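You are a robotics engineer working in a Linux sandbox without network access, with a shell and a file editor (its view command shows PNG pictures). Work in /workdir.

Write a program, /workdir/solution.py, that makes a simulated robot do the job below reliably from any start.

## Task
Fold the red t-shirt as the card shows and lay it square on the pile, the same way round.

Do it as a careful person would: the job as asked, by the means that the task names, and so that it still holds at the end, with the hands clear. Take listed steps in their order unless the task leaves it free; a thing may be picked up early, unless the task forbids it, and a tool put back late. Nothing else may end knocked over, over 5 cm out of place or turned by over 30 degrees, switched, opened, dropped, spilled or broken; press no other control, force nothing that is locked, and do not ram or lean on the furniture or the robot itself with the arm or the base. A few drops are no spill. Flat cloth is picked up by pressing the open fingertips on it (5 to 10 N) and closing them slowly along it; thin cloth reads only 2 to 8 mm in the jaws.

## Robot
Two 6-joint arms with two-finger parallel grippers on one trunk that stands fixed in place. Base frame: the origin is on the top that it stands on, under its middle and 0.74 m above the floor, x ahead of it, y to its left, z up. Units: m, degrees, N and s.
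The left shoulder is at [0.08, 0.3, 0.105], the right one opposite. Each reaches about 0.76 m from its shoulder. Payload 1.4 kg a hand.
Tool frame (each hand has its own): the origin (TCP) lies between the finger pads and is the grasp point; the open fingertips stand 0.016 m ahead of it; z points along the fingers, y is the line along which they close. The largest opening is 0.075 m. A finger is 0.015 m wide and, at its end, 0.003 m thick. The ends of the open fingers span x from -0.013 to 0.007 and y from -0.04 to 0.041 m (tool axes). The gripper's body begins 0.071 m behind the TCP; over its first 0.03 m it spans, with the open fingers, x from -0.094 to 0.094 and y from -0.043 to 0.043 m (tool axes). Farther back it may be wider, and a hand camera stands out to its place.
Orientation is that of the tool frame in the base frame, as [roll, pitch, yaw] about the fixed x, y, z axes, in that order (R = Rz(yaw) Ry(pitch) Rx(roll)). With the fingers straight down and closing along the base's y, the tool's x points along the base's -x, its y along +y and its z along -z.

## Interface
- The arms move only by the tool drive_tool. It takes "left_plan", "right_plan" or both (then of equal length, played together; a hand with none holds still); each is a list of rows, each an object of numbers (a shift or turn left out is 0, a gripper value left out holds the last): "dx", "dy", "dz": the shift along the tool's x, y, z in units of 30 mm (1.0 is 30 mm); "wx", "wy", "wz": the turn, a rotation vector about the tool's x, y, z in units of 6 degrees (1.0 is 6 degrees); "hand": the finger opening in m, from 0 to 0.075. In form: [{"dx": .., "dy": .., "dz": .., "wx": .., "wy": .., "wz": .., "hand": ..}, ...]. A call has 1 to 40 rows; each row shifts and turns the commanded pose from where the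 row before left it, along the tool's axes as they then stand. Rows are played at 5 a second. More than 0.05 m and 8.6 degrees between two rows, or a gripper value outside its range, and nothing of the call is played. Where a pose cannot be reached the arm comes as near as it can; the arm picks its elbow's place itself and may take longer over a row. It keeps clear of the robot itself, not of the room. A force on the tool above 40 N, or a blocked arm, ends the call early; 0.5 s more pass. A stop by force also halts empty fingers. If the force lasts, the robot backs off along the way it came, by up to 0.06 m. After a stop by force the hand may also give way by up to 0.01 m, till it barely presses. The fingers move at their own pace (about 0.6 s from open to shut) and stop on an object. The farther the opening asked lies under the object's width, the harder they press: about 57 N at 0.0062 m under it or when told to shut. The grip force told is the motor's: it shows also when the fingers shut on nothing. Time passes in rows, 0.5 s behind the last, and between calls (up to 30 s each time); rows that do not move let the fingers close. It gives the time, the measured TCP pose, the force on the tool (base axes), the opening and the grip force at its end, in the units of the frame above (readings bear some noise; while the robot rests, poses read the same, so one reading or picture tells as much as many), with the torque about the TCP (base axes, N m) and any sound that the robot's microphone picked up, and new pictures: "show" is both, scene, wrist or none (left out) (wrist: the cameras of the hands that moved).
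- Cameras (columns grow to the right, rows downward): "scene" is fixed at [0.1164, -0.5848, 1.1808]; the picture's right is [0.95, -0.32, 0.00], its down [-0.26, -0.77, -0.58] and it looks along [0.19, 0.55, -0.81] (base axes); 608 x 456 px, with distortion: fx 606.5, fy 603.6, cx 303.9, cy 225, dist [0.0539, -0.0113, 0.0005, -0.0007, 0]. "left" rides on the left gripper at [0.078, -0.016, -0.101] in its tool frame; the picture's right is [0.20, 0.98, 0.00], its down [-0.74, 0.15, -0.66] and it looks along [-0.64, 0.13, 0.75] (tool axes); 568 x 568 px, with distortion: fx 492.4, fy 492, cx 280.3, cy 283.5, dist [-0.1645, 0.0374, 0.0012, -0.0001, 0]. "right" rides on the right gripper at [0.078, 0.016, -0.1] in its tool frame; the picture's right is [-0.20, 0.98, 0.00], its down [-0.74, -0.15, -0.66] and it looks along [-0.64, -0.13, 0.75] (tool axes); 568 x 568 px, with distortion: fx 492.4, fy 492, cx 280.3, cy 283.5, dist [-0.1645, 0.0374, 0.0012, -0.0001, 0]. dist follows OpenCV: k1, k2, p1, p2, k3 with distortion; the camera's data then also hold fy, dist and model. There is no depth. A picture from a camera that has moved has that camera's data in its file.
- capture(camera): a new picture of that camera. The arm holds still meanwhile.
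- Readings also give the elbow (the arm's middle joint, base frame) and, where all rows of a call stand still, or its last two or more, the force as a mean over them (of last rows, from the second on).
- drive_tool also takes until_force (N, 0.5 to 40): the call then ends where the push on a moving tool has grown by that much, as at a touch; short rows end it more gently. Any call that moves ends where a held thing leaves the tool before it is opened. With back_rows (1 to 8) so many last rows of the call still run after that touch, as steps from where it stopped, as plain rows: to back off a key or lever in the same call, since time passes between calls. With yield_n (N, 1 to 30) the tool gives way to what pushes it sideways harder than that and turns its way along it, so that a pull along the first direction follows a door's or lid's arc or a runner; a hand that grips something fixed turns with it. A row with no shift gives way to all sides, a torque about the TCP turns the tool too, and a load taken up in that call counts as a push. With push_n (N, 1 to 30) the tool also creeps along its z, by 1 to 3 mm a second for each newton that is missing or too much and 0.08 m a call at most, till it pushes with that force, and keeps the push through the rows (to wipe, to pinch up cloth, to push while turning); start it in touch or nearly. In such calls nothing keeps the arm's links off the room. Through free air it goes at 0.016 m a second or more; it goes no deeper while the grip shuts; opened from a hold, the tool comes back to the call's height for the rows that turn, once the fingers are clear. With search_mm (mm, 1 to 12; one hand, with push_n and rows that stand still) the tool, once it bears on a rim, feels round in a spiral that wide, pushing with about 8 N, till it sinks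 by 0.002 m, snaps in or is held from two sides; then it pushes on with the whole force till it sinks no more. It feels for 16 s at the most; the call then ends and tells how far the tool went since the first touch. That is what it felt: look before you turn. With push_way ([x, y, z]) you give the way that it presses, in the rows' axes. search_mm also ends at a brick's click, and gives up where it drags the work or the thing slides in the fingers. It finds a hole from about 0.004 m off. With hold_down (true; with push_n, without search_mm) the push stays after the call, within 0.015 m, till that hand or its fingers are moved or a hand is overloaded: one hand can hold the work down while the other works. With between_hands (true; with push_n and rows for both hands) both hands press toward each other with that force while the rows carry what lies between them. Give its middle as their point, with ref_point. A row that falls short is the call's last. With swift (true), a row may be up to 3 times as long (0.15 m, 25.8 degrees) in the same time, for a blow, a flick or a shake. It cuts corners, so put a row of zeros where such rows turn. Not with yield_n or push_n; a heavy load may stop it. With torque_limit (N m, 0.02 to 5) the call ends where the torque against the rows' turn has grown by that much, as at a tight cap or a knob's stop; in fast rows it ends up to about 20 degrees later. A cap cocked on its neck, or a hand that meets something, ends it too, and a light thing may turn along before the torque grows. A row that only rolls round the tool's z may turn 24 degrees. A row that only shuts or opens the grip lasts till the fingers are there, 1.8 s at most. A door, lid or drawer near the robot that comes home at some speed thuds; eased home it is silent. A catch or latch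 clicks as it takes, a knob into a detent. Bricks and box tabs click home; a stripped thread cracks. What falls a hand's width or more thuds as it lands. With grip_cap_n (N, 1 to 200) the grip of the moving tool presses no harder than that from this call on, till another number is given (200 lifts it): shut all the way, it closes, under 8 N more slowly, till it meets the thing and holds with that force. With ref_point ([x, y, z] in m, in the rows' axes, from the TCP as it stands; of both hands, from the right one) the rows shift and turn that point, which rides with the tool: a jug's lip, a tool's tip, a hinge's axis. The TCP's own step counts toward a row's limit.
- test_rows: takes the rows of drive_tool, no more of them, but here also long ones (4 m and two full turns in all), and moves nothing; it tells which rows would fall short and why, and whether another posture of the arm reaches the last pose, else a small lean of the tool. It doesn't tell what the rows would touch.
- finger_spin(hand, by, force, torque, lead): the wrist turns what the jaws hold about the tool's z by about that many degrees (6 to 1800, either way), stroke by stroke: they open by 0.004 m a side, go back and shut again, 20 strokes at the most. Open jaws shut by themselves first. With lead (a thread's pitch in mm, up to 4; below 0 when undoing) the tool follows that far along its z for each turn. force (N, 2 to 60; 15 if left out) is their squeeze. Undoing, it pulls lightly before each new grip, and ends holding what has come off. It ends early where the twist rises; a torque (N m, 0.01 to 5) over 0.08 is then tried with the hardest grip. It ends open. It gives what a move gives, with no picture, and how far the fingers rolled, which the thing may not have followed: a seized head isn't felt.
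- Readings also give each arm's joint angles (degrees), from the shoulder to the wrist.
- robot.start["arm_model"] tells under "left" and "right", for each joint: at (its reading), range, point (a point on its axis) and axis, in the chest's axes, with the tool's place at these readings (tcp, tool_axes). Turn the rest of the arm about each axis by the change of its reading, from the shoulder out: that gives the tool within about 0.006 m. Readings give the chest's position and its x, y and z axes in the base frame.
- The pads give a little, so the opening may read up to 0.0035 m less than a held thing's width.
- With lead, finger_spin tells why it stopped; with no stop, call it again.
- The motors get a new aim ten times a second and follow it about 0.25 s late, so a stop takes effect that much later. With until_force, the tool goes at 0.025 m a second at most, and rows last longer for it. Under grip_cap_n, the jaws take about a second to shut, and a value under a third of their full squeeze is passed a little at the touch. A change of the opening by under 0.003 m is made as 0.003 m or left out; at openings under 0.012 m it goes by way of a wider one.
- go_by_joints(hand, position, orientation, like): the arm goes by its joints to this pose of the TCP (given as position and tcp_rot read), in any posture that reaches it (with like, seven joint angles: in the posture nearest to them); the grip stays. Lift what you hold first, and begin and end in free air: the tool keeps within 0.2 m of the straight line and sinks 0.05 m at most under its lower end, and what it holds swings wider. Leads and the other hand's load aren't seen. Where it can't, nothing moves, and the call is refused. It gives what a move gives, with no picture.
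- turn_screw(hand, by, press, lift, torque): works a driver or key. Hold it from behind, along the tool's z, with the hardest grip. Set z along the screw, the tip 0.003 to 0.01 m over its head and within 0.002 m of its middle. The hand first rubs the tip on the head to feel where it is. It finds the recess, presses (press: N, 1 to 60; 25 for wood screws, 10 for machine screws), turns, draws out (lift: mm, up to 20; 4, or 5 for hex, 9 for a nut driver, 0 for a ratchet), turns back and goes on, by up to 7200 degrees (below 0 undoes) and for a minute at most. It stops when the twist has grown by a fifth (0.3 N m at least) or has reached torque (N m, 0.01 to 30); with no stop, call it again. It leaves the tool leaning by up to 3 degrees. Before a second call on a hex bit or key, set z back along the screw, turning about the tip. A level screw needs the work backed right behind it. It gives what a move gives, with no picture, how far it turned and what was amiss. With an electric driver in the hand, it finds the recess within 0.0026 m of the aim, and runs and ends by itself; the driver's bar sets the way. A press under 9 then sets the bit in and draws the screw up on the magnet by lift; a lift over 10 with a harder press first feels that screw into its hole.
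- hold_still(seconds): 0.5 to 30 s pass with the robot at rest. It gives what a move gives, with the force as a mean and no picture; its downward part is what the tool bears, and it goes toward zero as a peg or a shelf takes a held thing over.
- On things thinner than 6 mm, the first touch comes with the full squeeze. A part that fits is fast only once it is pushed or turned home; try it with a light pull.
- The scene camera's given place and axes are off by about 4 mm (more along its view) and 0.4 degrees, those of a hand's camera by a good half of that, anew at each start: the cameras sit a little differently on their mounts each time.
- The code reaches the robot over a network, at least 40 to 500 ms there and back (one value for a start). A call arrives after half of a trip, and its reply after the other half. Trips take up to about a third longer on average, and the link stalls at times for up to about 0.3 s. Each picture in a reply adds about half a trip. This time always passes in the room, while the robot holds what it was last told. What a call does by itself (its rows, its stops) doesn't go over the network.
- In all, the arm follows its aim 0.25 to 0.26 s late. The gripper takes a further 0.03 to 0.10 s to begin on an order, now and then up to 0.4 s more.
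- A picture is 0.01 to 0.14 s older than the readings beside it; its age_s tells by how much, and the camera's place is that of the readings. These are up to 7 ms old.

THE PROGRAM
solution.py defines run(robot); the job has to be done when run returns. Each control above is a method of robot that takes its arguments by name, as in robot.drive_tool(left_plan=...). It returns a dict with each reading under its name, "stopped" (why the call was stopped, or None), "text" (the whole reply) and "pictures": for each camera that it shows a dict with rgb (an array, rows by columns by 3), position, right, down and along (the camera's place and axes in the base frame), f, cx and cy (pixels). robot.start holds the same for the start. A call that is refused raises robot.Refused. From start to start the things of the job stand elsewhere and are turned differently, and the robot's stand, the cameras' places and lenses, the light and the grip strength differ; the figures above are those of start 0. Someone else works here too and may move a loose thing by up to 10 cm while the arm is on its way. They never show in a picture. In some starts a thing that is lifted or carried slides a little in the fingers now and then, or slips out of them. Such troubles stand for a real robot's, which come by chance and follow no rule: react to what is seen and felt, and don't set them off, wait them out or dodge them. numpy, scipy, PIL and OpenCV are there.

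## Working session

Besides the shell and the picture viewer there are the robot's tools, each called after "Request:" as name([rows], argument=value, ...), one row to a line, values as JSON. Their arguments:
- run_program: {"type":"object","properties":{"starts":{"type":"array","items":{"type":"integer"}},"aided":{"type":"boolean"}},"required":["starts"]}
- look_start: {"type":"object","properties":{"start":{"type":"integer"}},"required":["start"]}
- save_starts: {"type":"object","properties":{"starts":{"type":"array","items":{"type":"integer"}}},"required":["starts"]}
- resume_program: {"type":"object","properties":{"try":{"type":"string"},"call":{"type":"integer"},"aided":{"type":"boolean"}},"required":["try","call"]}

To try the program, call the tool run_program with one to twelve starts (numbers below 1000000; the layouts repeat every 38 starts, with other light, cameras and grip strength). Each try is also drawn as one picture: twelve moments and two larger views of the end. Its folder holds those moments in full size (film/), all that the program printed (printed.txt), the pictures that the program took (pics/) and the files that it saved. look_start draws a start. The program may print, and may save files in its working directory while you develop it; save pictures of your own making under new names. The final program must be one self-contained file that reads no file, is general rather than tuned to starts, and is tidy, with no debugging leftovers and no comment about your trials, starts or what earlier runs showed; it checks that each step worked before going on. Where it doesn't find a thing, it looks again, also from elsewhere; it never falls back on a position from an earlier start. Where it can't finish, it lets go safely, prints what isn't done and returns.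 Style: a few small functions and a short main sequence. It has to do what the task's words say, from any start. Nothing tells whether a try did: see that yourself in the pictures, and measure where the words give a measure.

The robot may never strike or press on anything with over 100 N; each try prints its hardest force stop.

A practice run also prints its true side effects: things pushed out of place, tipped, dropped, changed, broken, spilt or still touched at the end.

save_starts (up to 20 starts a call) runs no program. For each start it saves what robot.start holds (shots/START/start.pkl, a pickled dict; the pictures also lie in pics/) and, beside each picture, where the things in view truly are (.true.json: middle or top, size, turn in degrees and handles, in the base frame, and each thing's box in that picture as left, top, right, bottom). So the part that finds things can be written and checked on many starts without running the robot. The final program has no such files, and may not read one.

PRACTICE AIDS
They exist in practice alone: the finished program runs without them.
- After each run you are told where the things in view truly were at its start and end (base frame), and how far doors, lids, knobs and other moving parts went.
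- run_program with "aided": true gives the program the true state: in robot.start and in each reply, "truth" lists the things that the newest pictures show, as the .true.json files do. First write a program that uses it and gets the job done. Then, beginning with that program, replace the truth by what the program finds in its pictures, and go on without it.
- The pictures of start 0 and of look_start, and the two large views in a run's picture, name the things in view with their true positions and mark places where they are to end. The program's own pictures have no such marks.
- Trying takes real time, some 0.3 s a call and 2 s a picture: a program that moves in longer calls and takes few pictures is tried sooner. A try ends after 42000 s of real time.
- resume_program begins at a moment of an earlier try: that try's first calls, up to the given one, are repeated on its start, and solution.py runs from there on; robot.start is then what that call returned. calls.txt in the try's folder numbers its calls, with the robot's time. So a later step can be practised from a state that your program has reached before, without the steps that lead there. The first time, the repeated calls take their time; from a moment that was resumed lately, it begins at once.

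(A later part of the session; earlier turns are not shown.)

```bash
cd /workdir/dev; cat parts/h_job.py; cat harness.py x_log.py x_full.py x_res.py x_half.py vw.py t29.py ed.py
```

```text
# ----------------------------------------------------------------------------------------------------- the job

# How a thing is slid: the look for it, the way of the fingertips, their opening and their force.
SLIDE_PACKET = find_packet, plan_slide, 0.075, 5
TOW_PILE = find_pile, plan_tow, 0, 6


def far_corners(room, shirt, held):
    """Two corners of a crumpled shirt that lie far apart, other than its collar and the pair held last."""
    points, outward = shirt.tips()
    if len(points) < 2:
        points, outward = along(shirt.rim, 0.05)
    pairs = np.stack(np.broadcast_arrays(points[:, None], points), 2)
    apart = norm(points[:, None] - points)
    doubt = room.crowding(points[:, None], 0.015) / 30
    if shirt.mask.sum() * CELL ** 2 < 0.05:
        tail = at(depth_in(shirt.depth > 0.05), points).argmin()
        doubt += apart[tail] < 0.05
    worth = apart - least_strain(pairs[:, :, None]) / 300 - (apart < 0.1)
    if held is not None:
        again = norm(level(points[:, None] - held)).min(1) < 0.07
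        worth -= again[:, None] & again
    first = (worth.max(1) - doubt).argmax()
    both = [first, (worth[first] - doubt).argmax()]
    return points[both], outward[both]


def lay_by_corners(arms, room, shirt, held):
    corners, outward = far_corners(room, shirt, held)
    order = left_first(corners[None])
    grips, yaw = (corners - 0.018 * outward)[order], bearing(outward)[order]
    return hang_and_lay(arms, room, shirt, grips, yaw, open_lay(room, grips, yaw), opening=0.045, slack=45, lag=0.025)


def lay_by_hem(arms, room, shirt, hem):
    inward, yaw = toward(hem[2]), hem[2] + 90
    grips = np.array([shirt.edge(point, inward) + 0.012 * inward for point in put(hem, [(0, 0.133), (0, -0.133)])])
    grips = grips[left_first(grips[None])]
    return hang_and_lay(arms, room, shirt, grips, yaw, flat_lay(room, grips, yaw), opening=0.04)


def spread_out(arms, room):
    """Hangs the shirt from far corners until its hem shows, and lays it flat by the hem."""
    held, by_hem = None, 0
    for _ in range(10):
        shirt = survey(arms, room)
        frame = by_hem and flat_frame(shirt)
        if frame:
            return shirt, *frame
        hem, miss = shirt.fit(end_of(0.11, BODY))
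        with may_miss(arms):
            by_hem = by_hem + 1 if miss < 0.25 and by_hem < 2 else 0
            held = lay_by_hem(arms, room, shirt, hem) if by_hem else lay_by_corners(arms, room, shirt, held)
    raise Failed("the shirt would not lie flat")


def lay_over(arms, room, shirt, pose, line, side):
    """Hangs the shirt from the line of a side fold and lays it on its other face, with that side folded in."""
    inward = toward(pose[2] + np.array([180, 0]))[::side]
    edge = np.array([shirt.edge(point, way) for point, way in zip(put(pose, line), inward)])
    grips = edge + np.array([[0.02], [HEM_GRIP]])[::side] * inward
    lay = put(room.strips[side][1], laying_sideways(side))
    hang_and_lay(arms, room, shirt, grips, pose[2], lay, opening=(0.036, 0.045)[::side])


@persistent
def turn_flat_shirt(arms, room):
    """Spreads the shirt and turns it over once; returns the side that is folded in and whether it is face down."""
    shirt, pose, hem = spread_out(arms, room)
    side = min(room.strips, key=lambda s: room.strips[s][0] + first_cost(room, put(pose, fold_line(hem, s))))
    lay_over(arms, room, shirt, pose, fold_line(hem, side), side)
    return side, shows_print(shirt)


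def fold_sides(arms, room, side, face_down):
    """Turns the shirt over till it is face down with one side folded in well, then folds in the other side."""
    for _ in range(5):
        shirt = survey(arms, room)
        pose, middle = half_frame(shirt, side)
        face_down = face_down and not shows_print(shirt)
        with may_miss(arms):
            if face_down and abs(middle) < 0.02 and is_even(shirt, pose, side):
                return fold_second_side(arms, room, shirt, pose, side, np.clip(middle, 0, 0.008))
            border = shirt.border(pose, -side, [HEM_GRIP - LENGTH])[0]
            lay_over(arms, room, shirt, pose, fold_line(-LENGTH, side, border, middle), side)
            face_down = not face_down
    raise Failed("the first side would not fold in evenly")


def fold_second_side(arms, room, shirt, pose, side, wider):
    """Folds the hem's corner and the sleeve over; returns the pose of the strip."""
    hem = shirt.extreme(pose, (-1, -side), x=(-1, -0.3)) + vec(0.018)
    cuff = shirt.extreme(pose, (0.3, -side), x=(-0.25, 1)) + vec(-0.018, side * 0.01)
    fold = np.array([vec(0, -side * y) for y in (min(STRIP, -side * hem[1] - 0.058), STRIP + wider)])

    def land(points):
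        return put(pose, local(pose, points) * [1, -1, 1] + 2 * fold + 0.008 * UP)

    fold_over(arms, room, shirt, put(pose, [hem, cuff]), toward(pose[2] + 90 * side), land, 0.1, 0.9)
    return shifted(pose, 0, -side * wider / 2)


@persistent
def fold_hem(arms, room, near):
    """Folds the hem up to the collar; returns the pose of the packet."""
    shirt = survey(arms, room, 0.006)
    xs = np.linspace(0.03 - LENGTH, -0.05, 10)
    left, right = shirt.border(near, 1, xs), shirt.border(near, -1, xs)
    slope, offset = np.polyfit(xs, (left - right) / 2, 1)
    strip = shifted(near, 0, offset, np.degrees(slope))
    if np.abs(local(strip, shirt.rim)[:, 1]).max() > STRIP + 0.022 or (left + right).min() < 2 * STRIP - 0.05:
        raise Failed("the sides are not folded in straight")
    corners = np.array([shirt.extreme(strip, (-1, side)) - vec(0, 0.02 * side) for side in (1, -1)])
    top = shirt.extreme(strip, (1, 0))[0]
    land = put(strip, (corners - corners.mean(0)) * [0, 1, 0] + vec(top - 0.022 - BITE, 0, 0.02))
    fold_over(arms, room, shirt, put(strip, corners), toward(strip[2]), lambda _: land, 0.13, 0.45)
    return shifted(strip, top - PILE_SIZE[0] / 2)


def bring(arms, room, means, near, goal, within):
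    """Slides a thing until it lies within (distance, angle) of the goal; returns its pose."""
    look, plan_way, opening, force = means
    for _ in range(9):
        shape, near, _ = look(arms, room, near)
        if look is not find_packet:
            room.pile = near
        if norm(near[:2] - goal[:2]) < within[0] and abs(wrap(near[2] - goal[2])) < within[1]:
            return near
        path, end = plan_way(room, near, goal)
        if path is None:
            return near
        with may_miss(arms):
            press_on(arms, shape, path, opening, force)
            if look is not find_packet:
                room.home, room.pile = near if room.home is None else room.home, end
            slide(arms, path, force)
            near = end
    raise Failed("a folded shirt would not slide into place")


def push_pile_home(arms, room, look):
    if room.home is not None:
        room.keep_off()
        bring(arms, room, (look, plan_push, 0.075, 0), room.pile, room.home, (0.015, 12))
        if norm((room.pile - room.home)[:2]) > 0.045 or abs(wrap(room.pile[2] - room.home[2])) > 28:
            raise Failed("the pile is not back in its place")
        room.home = None
    room.keep_off(room.pile)


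@persistent
def turn_over(arms, room, near):
    """Lifts the packet by its fold and lays it on the pile, on its other face."""
    room.pile = find_pile(arms, room, room.pile)[1]
    room.keep_off(room.pile)
    shirt, pose, size = find_packet(arms, room, near)
    inward, fold = toward(pose[2]), put(pose, [(-size[0] / 2, y) for y in (FLIP_GRIP, -FLIP_GRIP)])
    edge = np.array([shirt.edge(point, inward) for point in fold])
    lift = edge + (FLIP_LIFT[..., :1] + PILE_SIZE[0] / 2) * inward + FLIP_LIFT[..., 2:] * UP
    path = plan_flip(room, lift, put(room.pile, FLIP_LAY))
    pinch(arms, shirt, path, 0.05, 8)
    for first, last, speed in ((2, 7, 0.12), (7, 9, 0.1), (9, -2, 0.1)):
        carry(arms, path, first, last, speed)
    let_go(arms, path, 0.025)


def pat_smooth(arms, room, shirt, pose):
    """Pats the shirt on the pile down where it stands up."""
    cells = put(pose, np.stack(np.meshgrid(np.arange(-0.12, 0.12, 0.001), np.arange(-0.1, 0.1, 0.001)), -1))
    heights, sure = relief(shirt.views, cells, PILE_TOP + np.arange(0, 0.06, 0.002))
    heights = cv2.GaussianBlur((heights - PILE_TOP) * (sure > 0.2) * (shirt.inside(cells) > 0.012), (0, 0), 3)
    for _ in range(4):
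        if heights.max() < 0.031:
            return
        bump = cells.reshape(-1, 3)[heights.argmax()]
        heights[norm(cells - bump) < 0.04] = 0
        path = plan_either(room, bump + (PILE_TOP + np.array([[0.012], [0.013]])) * UP, np.full(2, pose[2] + 90), 0, 0)
        with may_miss(arms):
            press_on(arms, shirt, path, 0.03, 0)
            arms.go(path.step(0, speed=0.15))
            arms.park()


def stack(arms, room, packet):
    """Draws the pile within reach of both hands, turns the packet over onto it and pushes it back to its place."""
    room.pile = find_pile(arms, room, room.pile)[1]
    spot, dock = flip_places(room, packet)
    spot = bring(arms, room, SLIDE_PACKET, packet, spot, (0.02, 10))
    room.keep_off(spot)
    bring(arms, room, TOW_PILE, room.pile, dock, (0.035, 180))
    turn_over(arms, room, spot)
    shirt, pose, size = find_stack(arms, room, room.pile)
    if np.abs(size - PILE_SIZE).max() > 0.022 or beyond(pose, size, shirt.rim).max() > 0.016:
        raise Failed("the shirt on the pile is not neat")
    pat_smooth(arms, room, shirt, pose)
    push_pile_home(arms, room, find_stack)


def take_off_pile(arms, room):
    """Lays the shirt on the table, if any of it lies on the pile."""
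    for _ in range(4):
        room.keep_off(room.pile)
        shirt = find(arms, room, close_views(arms, room, vec(*room.pile[:2], PILE_TOP), 3), is_red, PILE_TOP)
        depth = np.minimum(shirt.depth, -beyond(room.pile, PILE_SIZE, CELLS))
        if depth.max() < 0.015:
            return
        grip, spot = CELLS[depth >= min(depth.max(), 0.05)], room.open_spot()
        grip = level(grip[norm(grip - spot).argmin()])
        tips = np.array([grip, grip, (grip + spot) / 2, spot, spot]) + np.outer([PILE_TOP, 0.2, 0.33, 0.3, 0.04], UP)
        path = plan_either(room, tips, np.full(5, room.pile[2]), 0, 90)
        with may_miss(arms):
            pinch(arms, shirt, path, 0.045)
            carry(arms, path, 2, -2, 0.15)
            let_go(arms, path, 0.04)
    raise Failed("the shirt would not come off the pile")


def explore(arms):
    """Calibrates the arms, charts the room and chooses the places to work at."""
    arms.park()
    room = Room(*calibrate(arms))
    room.pile = find_pile(arms, room, room.pile)[1]
    room.keep_off(room.pile)
    room.strips = {side: strip_place(room, side) for side in (1, -1)}
    arms.room = room
    return room


def clear_up(arms):
    """Leaves the shirt on the table and the pile in its place."""
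    if arms.room:
        take_off_pile(arms, arms.room)
        push_pile_home(arms, arms.room, find_pile)


def fold_and_stack(arms):
    clear_up(arms)
    room = explore(arms)
    side, face_down = turn_flat_shirt(arms, room)
    strip = fold_sides(arms, room, side, face_down)
    packet = fold_hem(arms, room, strip)
    stack(arms, room, packet)


def run(robot):
    arms = Arms(robot)
    for _ in range(ATTEMPTS):
        try:
            fold_and_stack(arms)
            print("The shirt is folded and lies on the pile.")
            return
        except Failed as trouble:
            print("Letting go:", trouble)
            put_down(arms)
    print("Not done: the shirt does not lie neatly folded on the pile.")
    if arms.room and arms.room.home is not None:
        try:
            clear_up(arms)
        except Failed as trouble:
            print("Not done: the pile is not back in its place;", trouble)
            put_down(arms)


# ==== development harness (not part of the final program) ====
import os as _os, pickle as _pickle, sys as _sys, time as _time, traceback as _tb
_KNOWN = {h + '_' + k for h in HANDS for k in ('position', 'tcp_rot', 'contact_force', 'mean force', 'ft_torque', 'opening', 'grasp_force', 'joint angles', 'elbow')} | {'time_s', 'chest position', 'chest axes', 'head pan, tilt'}
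_LOG = []; _FILE = [None]; _STATE = {}
def note(*a):
    if _FILE[0] is None: _FILE[0] = open('notes.txt', 'w')
    print(*[np.round(x, 3).tolist() if isinstance(x, (np.ndarray, float, np.floating)) else x for x in a], file=_FILE[0], flush=True)
def _pack(v): return {**v, 'rgb': cv2.imencode('.jpg', v['rgb'], [cv2.IMWRITE_JPEG_QUALITY, 93, cv2.IMWRITE_JPEG_SAMPLING_FACTOR, cv2.IMWRITE_JPEG_SAMPLING_FACTOR_444])[1], 'unhidden': None}
class Spy:
    def __init__(s, robot): s.r = robot; s.start = robot.start; s.Refused = robot.Refused; s.n = 0
    def drive_tool(s, **k):
        f = _sys._getframe(2); names = []
        while f and len(names) < 4:
            if not f.f_code.co_name.startswith(('<', '_')) and f.f_code.co_name not in ('travel', 'tries', 'go', 'play') and f.f_code.co_name not in names: names.append(f.f_code.co_name)
            f = f.f_back
        if names[0] in _STATE.get('scene', ()) and names[:2] != ['park', 'tour']: k['show'] = 'both' if k['show'] == 'wrist' else 'scene'
        t = _time.time(); r = s.r.drive_tool(**k); s.n += 1; A = _STATE['arms']; A.reply = r
        hands = [h for h in HANDS if h + '_plan' in k]
        extra = [l[:220] for l in r['text'].split('\n') if l and l.split(':')[0].strip() not in _KNOWN and 'joints allow' not in l and 'so far' not in l]
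        note('#%d' % s.n, '<'.join(names[:3]), 't=%.0f real=%.0f rows=%d%s' % (r['time_s'], _time.time() - t, len(k[hands[0] + '_plan']), 'S' * k['swift']),
             *['%s%s e%s F%s o%.4f' % (h[0], np.round(A.pose(h)[0] * 1e3).astype(int).tolist(), np.round((A.pose(h)[0] - posed(h, A.q[h], A.errors[h])[0]) * 1e3).astype(int).tolist(), np.round(r[h + '_contact_force']).astype(int).tolist(), r[h + '_opening']) for h in hands], *extra)
        if extra: print('#%d' % s.n, names[:2], *[e[:150] for e in extra])
        _LOG.append(dict(n=s.n, names=names, time=r['time_s'], truth=r.get('truth'), pics={c: _pack(A.view(c) if c in HANDS else p) for c, p in r['pictures'].items()},
                         tips={h: A.pose(h) for h in HANDS}, state=_pickle.dumps({a: getattr(A, a) for a in ('q', 'sent', 'way', 'push', 'errors')})))
        return r
    def go_by_joints(s, **k):
        r = s.r.go_by_joints(**k); s.n += 1; note('#%d anchor' % s.n, k['hand']); return r
_init = Arms.__init__
def _spied(s, robot): _STATE['arms'] = s; _init(s, Spy(robot))
Arms.__init__ = _spied
def save():
    A = _STATE['arms']
    _pickle.dump(dict(log=_LOG, unhidden=A.unhidden, errors=A.errors, **{k: v for k, v in _STATE.items() if k != 'arms'}), open('log.pkl', 'wb'))
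def start_no(): return int(_os.getcwd().split('start')[-1].split('_')[0])
def resumed(robot, run):
    A = Arms(robot); D = _pickle.load(open(f'/workdir/runs/{run}/log.pkl', 'rb'))
    e = min(D['log'], key=lambda l: abs(l['time'] - robot.start['time_s'])); print('resumed at', e['n'], e['names'], e['time'], robot.start['time_s'])
    for k, v in _pickle.loads(e['state']).items(): setattr(A, k, v)
    A.unhidden = D['unhidden']; A.robot.n = e['n']; return A, D
def _who(k=2):
    f = _sys._getframe(k)
    while f.f_code.co_name.startswith(('<', '_')): f = f.f_back
    return f.f_code.co_name
def _watch(owner, name, tell):
    inner = owner[name] if isinstance(owner, dict) else getattr(owner, name)
    def _outer(*a, **k):
        try: r = inner(*a, **k)
        except Failed as e:
            note('   ', name + '<' + _who(), 'FAILED', str(e)); raise
        note('   ', name + '<' + _who(), *tell(r, *a, **k)); return r
    owner.__setitem__(name, _outer) if isinstance(owner, dict) else setattr(owner, name, _outer)
_G = globals()
_watch(Shape, 'fit', lambda r, *a, **k: r)
_watch(Shape, 'strayed', lambda r, *a: [r])
_watch(_G, 'tighten', lambda r, *a: [r])
_watch(_G, 'packet_frame', lambda r, s, *a: [*r, 'out', beyond(*r, s.rim).max()])
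_watch(_G, 'shows_print', lambda r, s: [r, int(s.holes.sum())])
_watch(_G, 'strip_place', lambda r, *a: r)
_watch(_G, 'flip_places', lambda r, *a: r)
_watch(_G, 'pile_frame', lambda r, *a: [r])
_watch(_G, 'half_frame', lambda r, s, side: ['side', side, 'off', r[1], 'even', is_even(s, r[0], side), s.border(r[0], -side, np.linspace(0.03 - LENGTH, -0.22, 7))])
_watch(_G, 'flat_frame', lambda r, s: r or [None])
_watch(_G, 'relief', lambda r, *a: [np.percentile(r[0][r[1] > .2] - PILE_TOP, [10, 50, 90, 99])])
_press_on = press_on
def press_on(arms, shirt, path, *a):
    note('    path', _who(), np.round(path.cost).astype(int).tolist(), 'spins', [int(s[0]) for s in path.spins], 'cpu %.0f rss %d' % (_time.process_time(), __import__('resource').getrusage(0).ru_maxrss // 1024))
    _STATE.setdefault('paths', []).append(dict(n=arms.robot.n, tips=path.tips, hands=path.hands, rim=shirt.rim)); save()
    return _press_on(arms, shirt, path, *a)
_Room = Room.__init__
def _room(s, *a): _Room(s, *a); _STATE['room'] = dict(free=s.free, fixed=s.fixed.astype(np.float32), from_card=s.from_card, home=None)
Room.__init__ = _room
_run = run
ATTEMPTS = 1
def run(robot):
    _STATE['scene'] = ('carry', 'pinch', 'park', 'slide')
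    try: _run(robot)
    except Exception: _tb.print_exc(limit=-3, file=_sys.stdout)
    finally: save()
def _setup(robot,run_):
    arms,D=resumed(robot,run_);room=arms.room=Room.__new__(Room);room.__dict__.update(D['room']);_STATE['scene']=('carry','pinch','park','slide')
    b=[t for l in D['log'] for t in l['truth'] or [] if t['name'].startswith('folded blue')][-1];home=np.r_[b['centre'][:2],wrap(b['yaw']+90)]
    room.free=depth_in(depth_in(room.free|(np.abs(local(home,CELLS)[...,:2])<(.135,.115)).all(-1))>-.02)>.02;_STATE['room']=dict(D['room'],free=room.free)
    room.pile=home;room.keep_off(home);return arms,room
def lay_over(arms, room, shirt, hem, collar, side):
    inward = toward(np.array([collar[2] + 180, hem[2]]))[::side]
    edge = np.array([shirt.edge(*line) for line in zip(first_grips(hem, collar, side), inward)])
    grips = edge + np.array([[0.02], [0.052]])[::side] * inward
    yaw = np.array([collar[2], hem[2]])[::side]
    hang_and_lay(arms, room, shirt, grips, yaw, put(room.strips[side][1], laying_sideways(side)),(0.036, .045)[::side])
def run(robot):
    try:
        arms,room=_setup(robot,'023_start87');room.strips={side: strip_place(room, side) for side in (1, -1)}
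        shirt=survey(arms,room);hem,collar=flat_frames(shirt);side=-1;collar=shirt.fit(NECK,collar,(.012,.03,10))[0]
        lay_over(arms,room,shirt,hem,collar,side);shirt=survey(arms,room);half_frames(shirt,side)
    except Exception: _tb.print_exc(limit=-3, file=_sys.stdout)
    finally: save()
from ld import *
from util import project
from t7 import crop,mark
import functools
load=functools.lru_cache(14)(load)
def looks(D):
    """groups of tour pictures between manipulations: dict(n, what, views(packed), truth, after)"""
    out=[];last='start'
    for l in D['log']:
        if l['names'][0]=='tour':
            if 'calibrate' in l['names'] or 'find_pile' in l['names']: continue
            if not out or out[-1]['closed']: out.append(dict(n=l['n'],after=last,views=[],closed=False,truth=None))
            out[-1]['views']+=[v for c,v in l['pics'].items() if c in HANDS]
            for t in l['truth'] or []:
                if t.get('name','').startswith('red'): out[-1]['truth']=t
        elif 'tour' not in l['names']:
            if out: out[-1]['closed']=True
            for k in ('lay_by_corners','lay_by_hem','lay_over','fold_second_side','fold_hem','slide','turn_over','pat','take_off'):
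                if k in l['names']: last=k.replace('lay_by_','').replace('fold_','')
    return out
def top(D,L,z=.004,box_=(.62,.0,.48,-.3),scale=.8,paths=True):
    V=[unpack(D,v) for v in L['views']];P=[p for p in D.get('paths',[]) if p['n']>=L['n']][:1]
    return paint(photo(V,z),[P[0]['tips'][1:-2,i] for i in range(len(P[0]['hands']))] if P and paths else [],P[0]['tips'][1] if P and paths else [],crop=box_,scale=scale)
def scene(D,l,size=300,centre=None,half=.36):
    v=unpack(D,l['pics']['scene']);c=vec(.33,.08,.12) if centre is None else centre
    u=project(v,c);r=v['f']*half/((c-v['position'])@v['along'])
    M=np.array([[2*r/size,0,u[0]-r],[0,2*r/size,u[1]-r]]);return cv2.warpAffine(v['rgb'],M,(size,size),flags=cv2.INTER_CUBIC|cv2.WARP_INVERSE_MAP)
def runs(no): return sorted([p.split('/')[-1] for p in glob.glob(f'/workdir/runs/{no:03d}_start*')],key=lambda s:int(s.split('start')[1]))
def show(ims,n,lab=None,name='t'): mont(ims,n,f'/workdir/tmp/{name}.png',lab)
def sheet(D,L,box_=(.55,.0,.42,-.28),scale=.85,z=.004,truth=True):
    V=[unpack(D,v) for v in L['views']];t=L['truth'];K=np.array(t['own_corners']+[t['neck']]) if t and truth else [];P=[p for p in D.get('paths',[]) if p['n']>=L['n']][:1]
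    return paint(photo(V,z),[put(np.r_[g[:2],0],box(.012,.012)) for g in (P[0]['tips'][1] if P else [])],dots=K,crop=box_,scale=scale)
def table(no,rows,n=4,**k):
    ims=[];lab=[]
    for s,ks in rows:
        D=load(f'{no:03d}_start{s}');L=looks(D)
        for i in ks: ims.append(sheet(D,L[i],**k));lab.append('%d %d %s'%(s,i,L[i]['after']))
    show(ims,n,lab)
def near(D,L,half=.17,z=.012,ang=None,res=.001):
    V=[unpack(D,v) for v in L['views']];t=L['truth'];K=np.array(t['own_corners']+[t['neck']]);c=np.array(t['centre']);g=np.r_[c[:2],bearing(K[4]-c) if ang is None else ang]
    z=z+(.042 if c[2]>.04 else 0);im=crop(photo(V,z),g,(half,-half),(half*.88,-half*.88),res);m=lambda P,c,**k:mark(im,g,P,c,half,half*.88,res,**k)
    m(K[:2],(0,255,0));m(K[2:4],(0,0,255));m(K[4],(255,0,255));C=np.array(t['corners']);m(np.r_[C,C[:1]],(255,255,255),line=True)
    for p in [p for p in D.get('paths',[]) if p['n']>=L['n']][:1]: m(p['tips'][1],(255,255,0))
    s=sorted([norm(C[1]-C[0]),norm(C[2]-C[1])]);cv2.putText(im,'%dx%d h%d'%(s[1]*1e3,s[0]*1e3,t['top_z']*1e3),(4,im.shape[0]-6),0,.55,(0,0,0),2);return im
def room_of(D,n):
    r=Room.__new__(Room);r.__dict__.update(D['room']);b=troom.LY[n%38]['folded blue t-shirt'];r.pile=np.r_[b["centre"][:2],wrap(b["yaw"]+90)];r.free=depth_in(depth_in(r.free|(np.abs(local(r.pile,CELLS)[...,:2])<(.135,.115)).all(-1))>-.02)>.02;r.keep_off(r.pile);return r
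from vw import *
no=int(sys.argv[1]);ims=[];lab=[];n=int(sys.argv[2])
for a in sys.argv[3:]:
    s=int(a.split(':')[0]);D=load(f'{no:03d}_start{s}');Ls=looks(D)
    ks=list(map(int,a.split(':')[1].split(','))) if ':' in a else range(1,len(Ls))
    for i in ks:
        ims.append(sheet(D,Ls[i],box_=(.6,-.02,.44,-.3),scale=.72));lab.append('%d/%d %s'%(s,i,Ls[i]['after'][:8]))
show(ims,n,lab)
def sub(f,*pairs):
    f='/workdir/dev/'+f;s=open(f).read()
    for a,b in zip(pairs[::2],pairs[1::2]):
        assert a in s,(f,a[:60]);s=s.replace(a,b)
    open(f,'w').write(s)
def between(f,a,b,new):
    f='/workdir/dev/'+f;s=open(f).read();i=s.index(a);j=s.index(b,i) if b else len(s);open(f,'w').write(s[:i]+new+s[j:])
```

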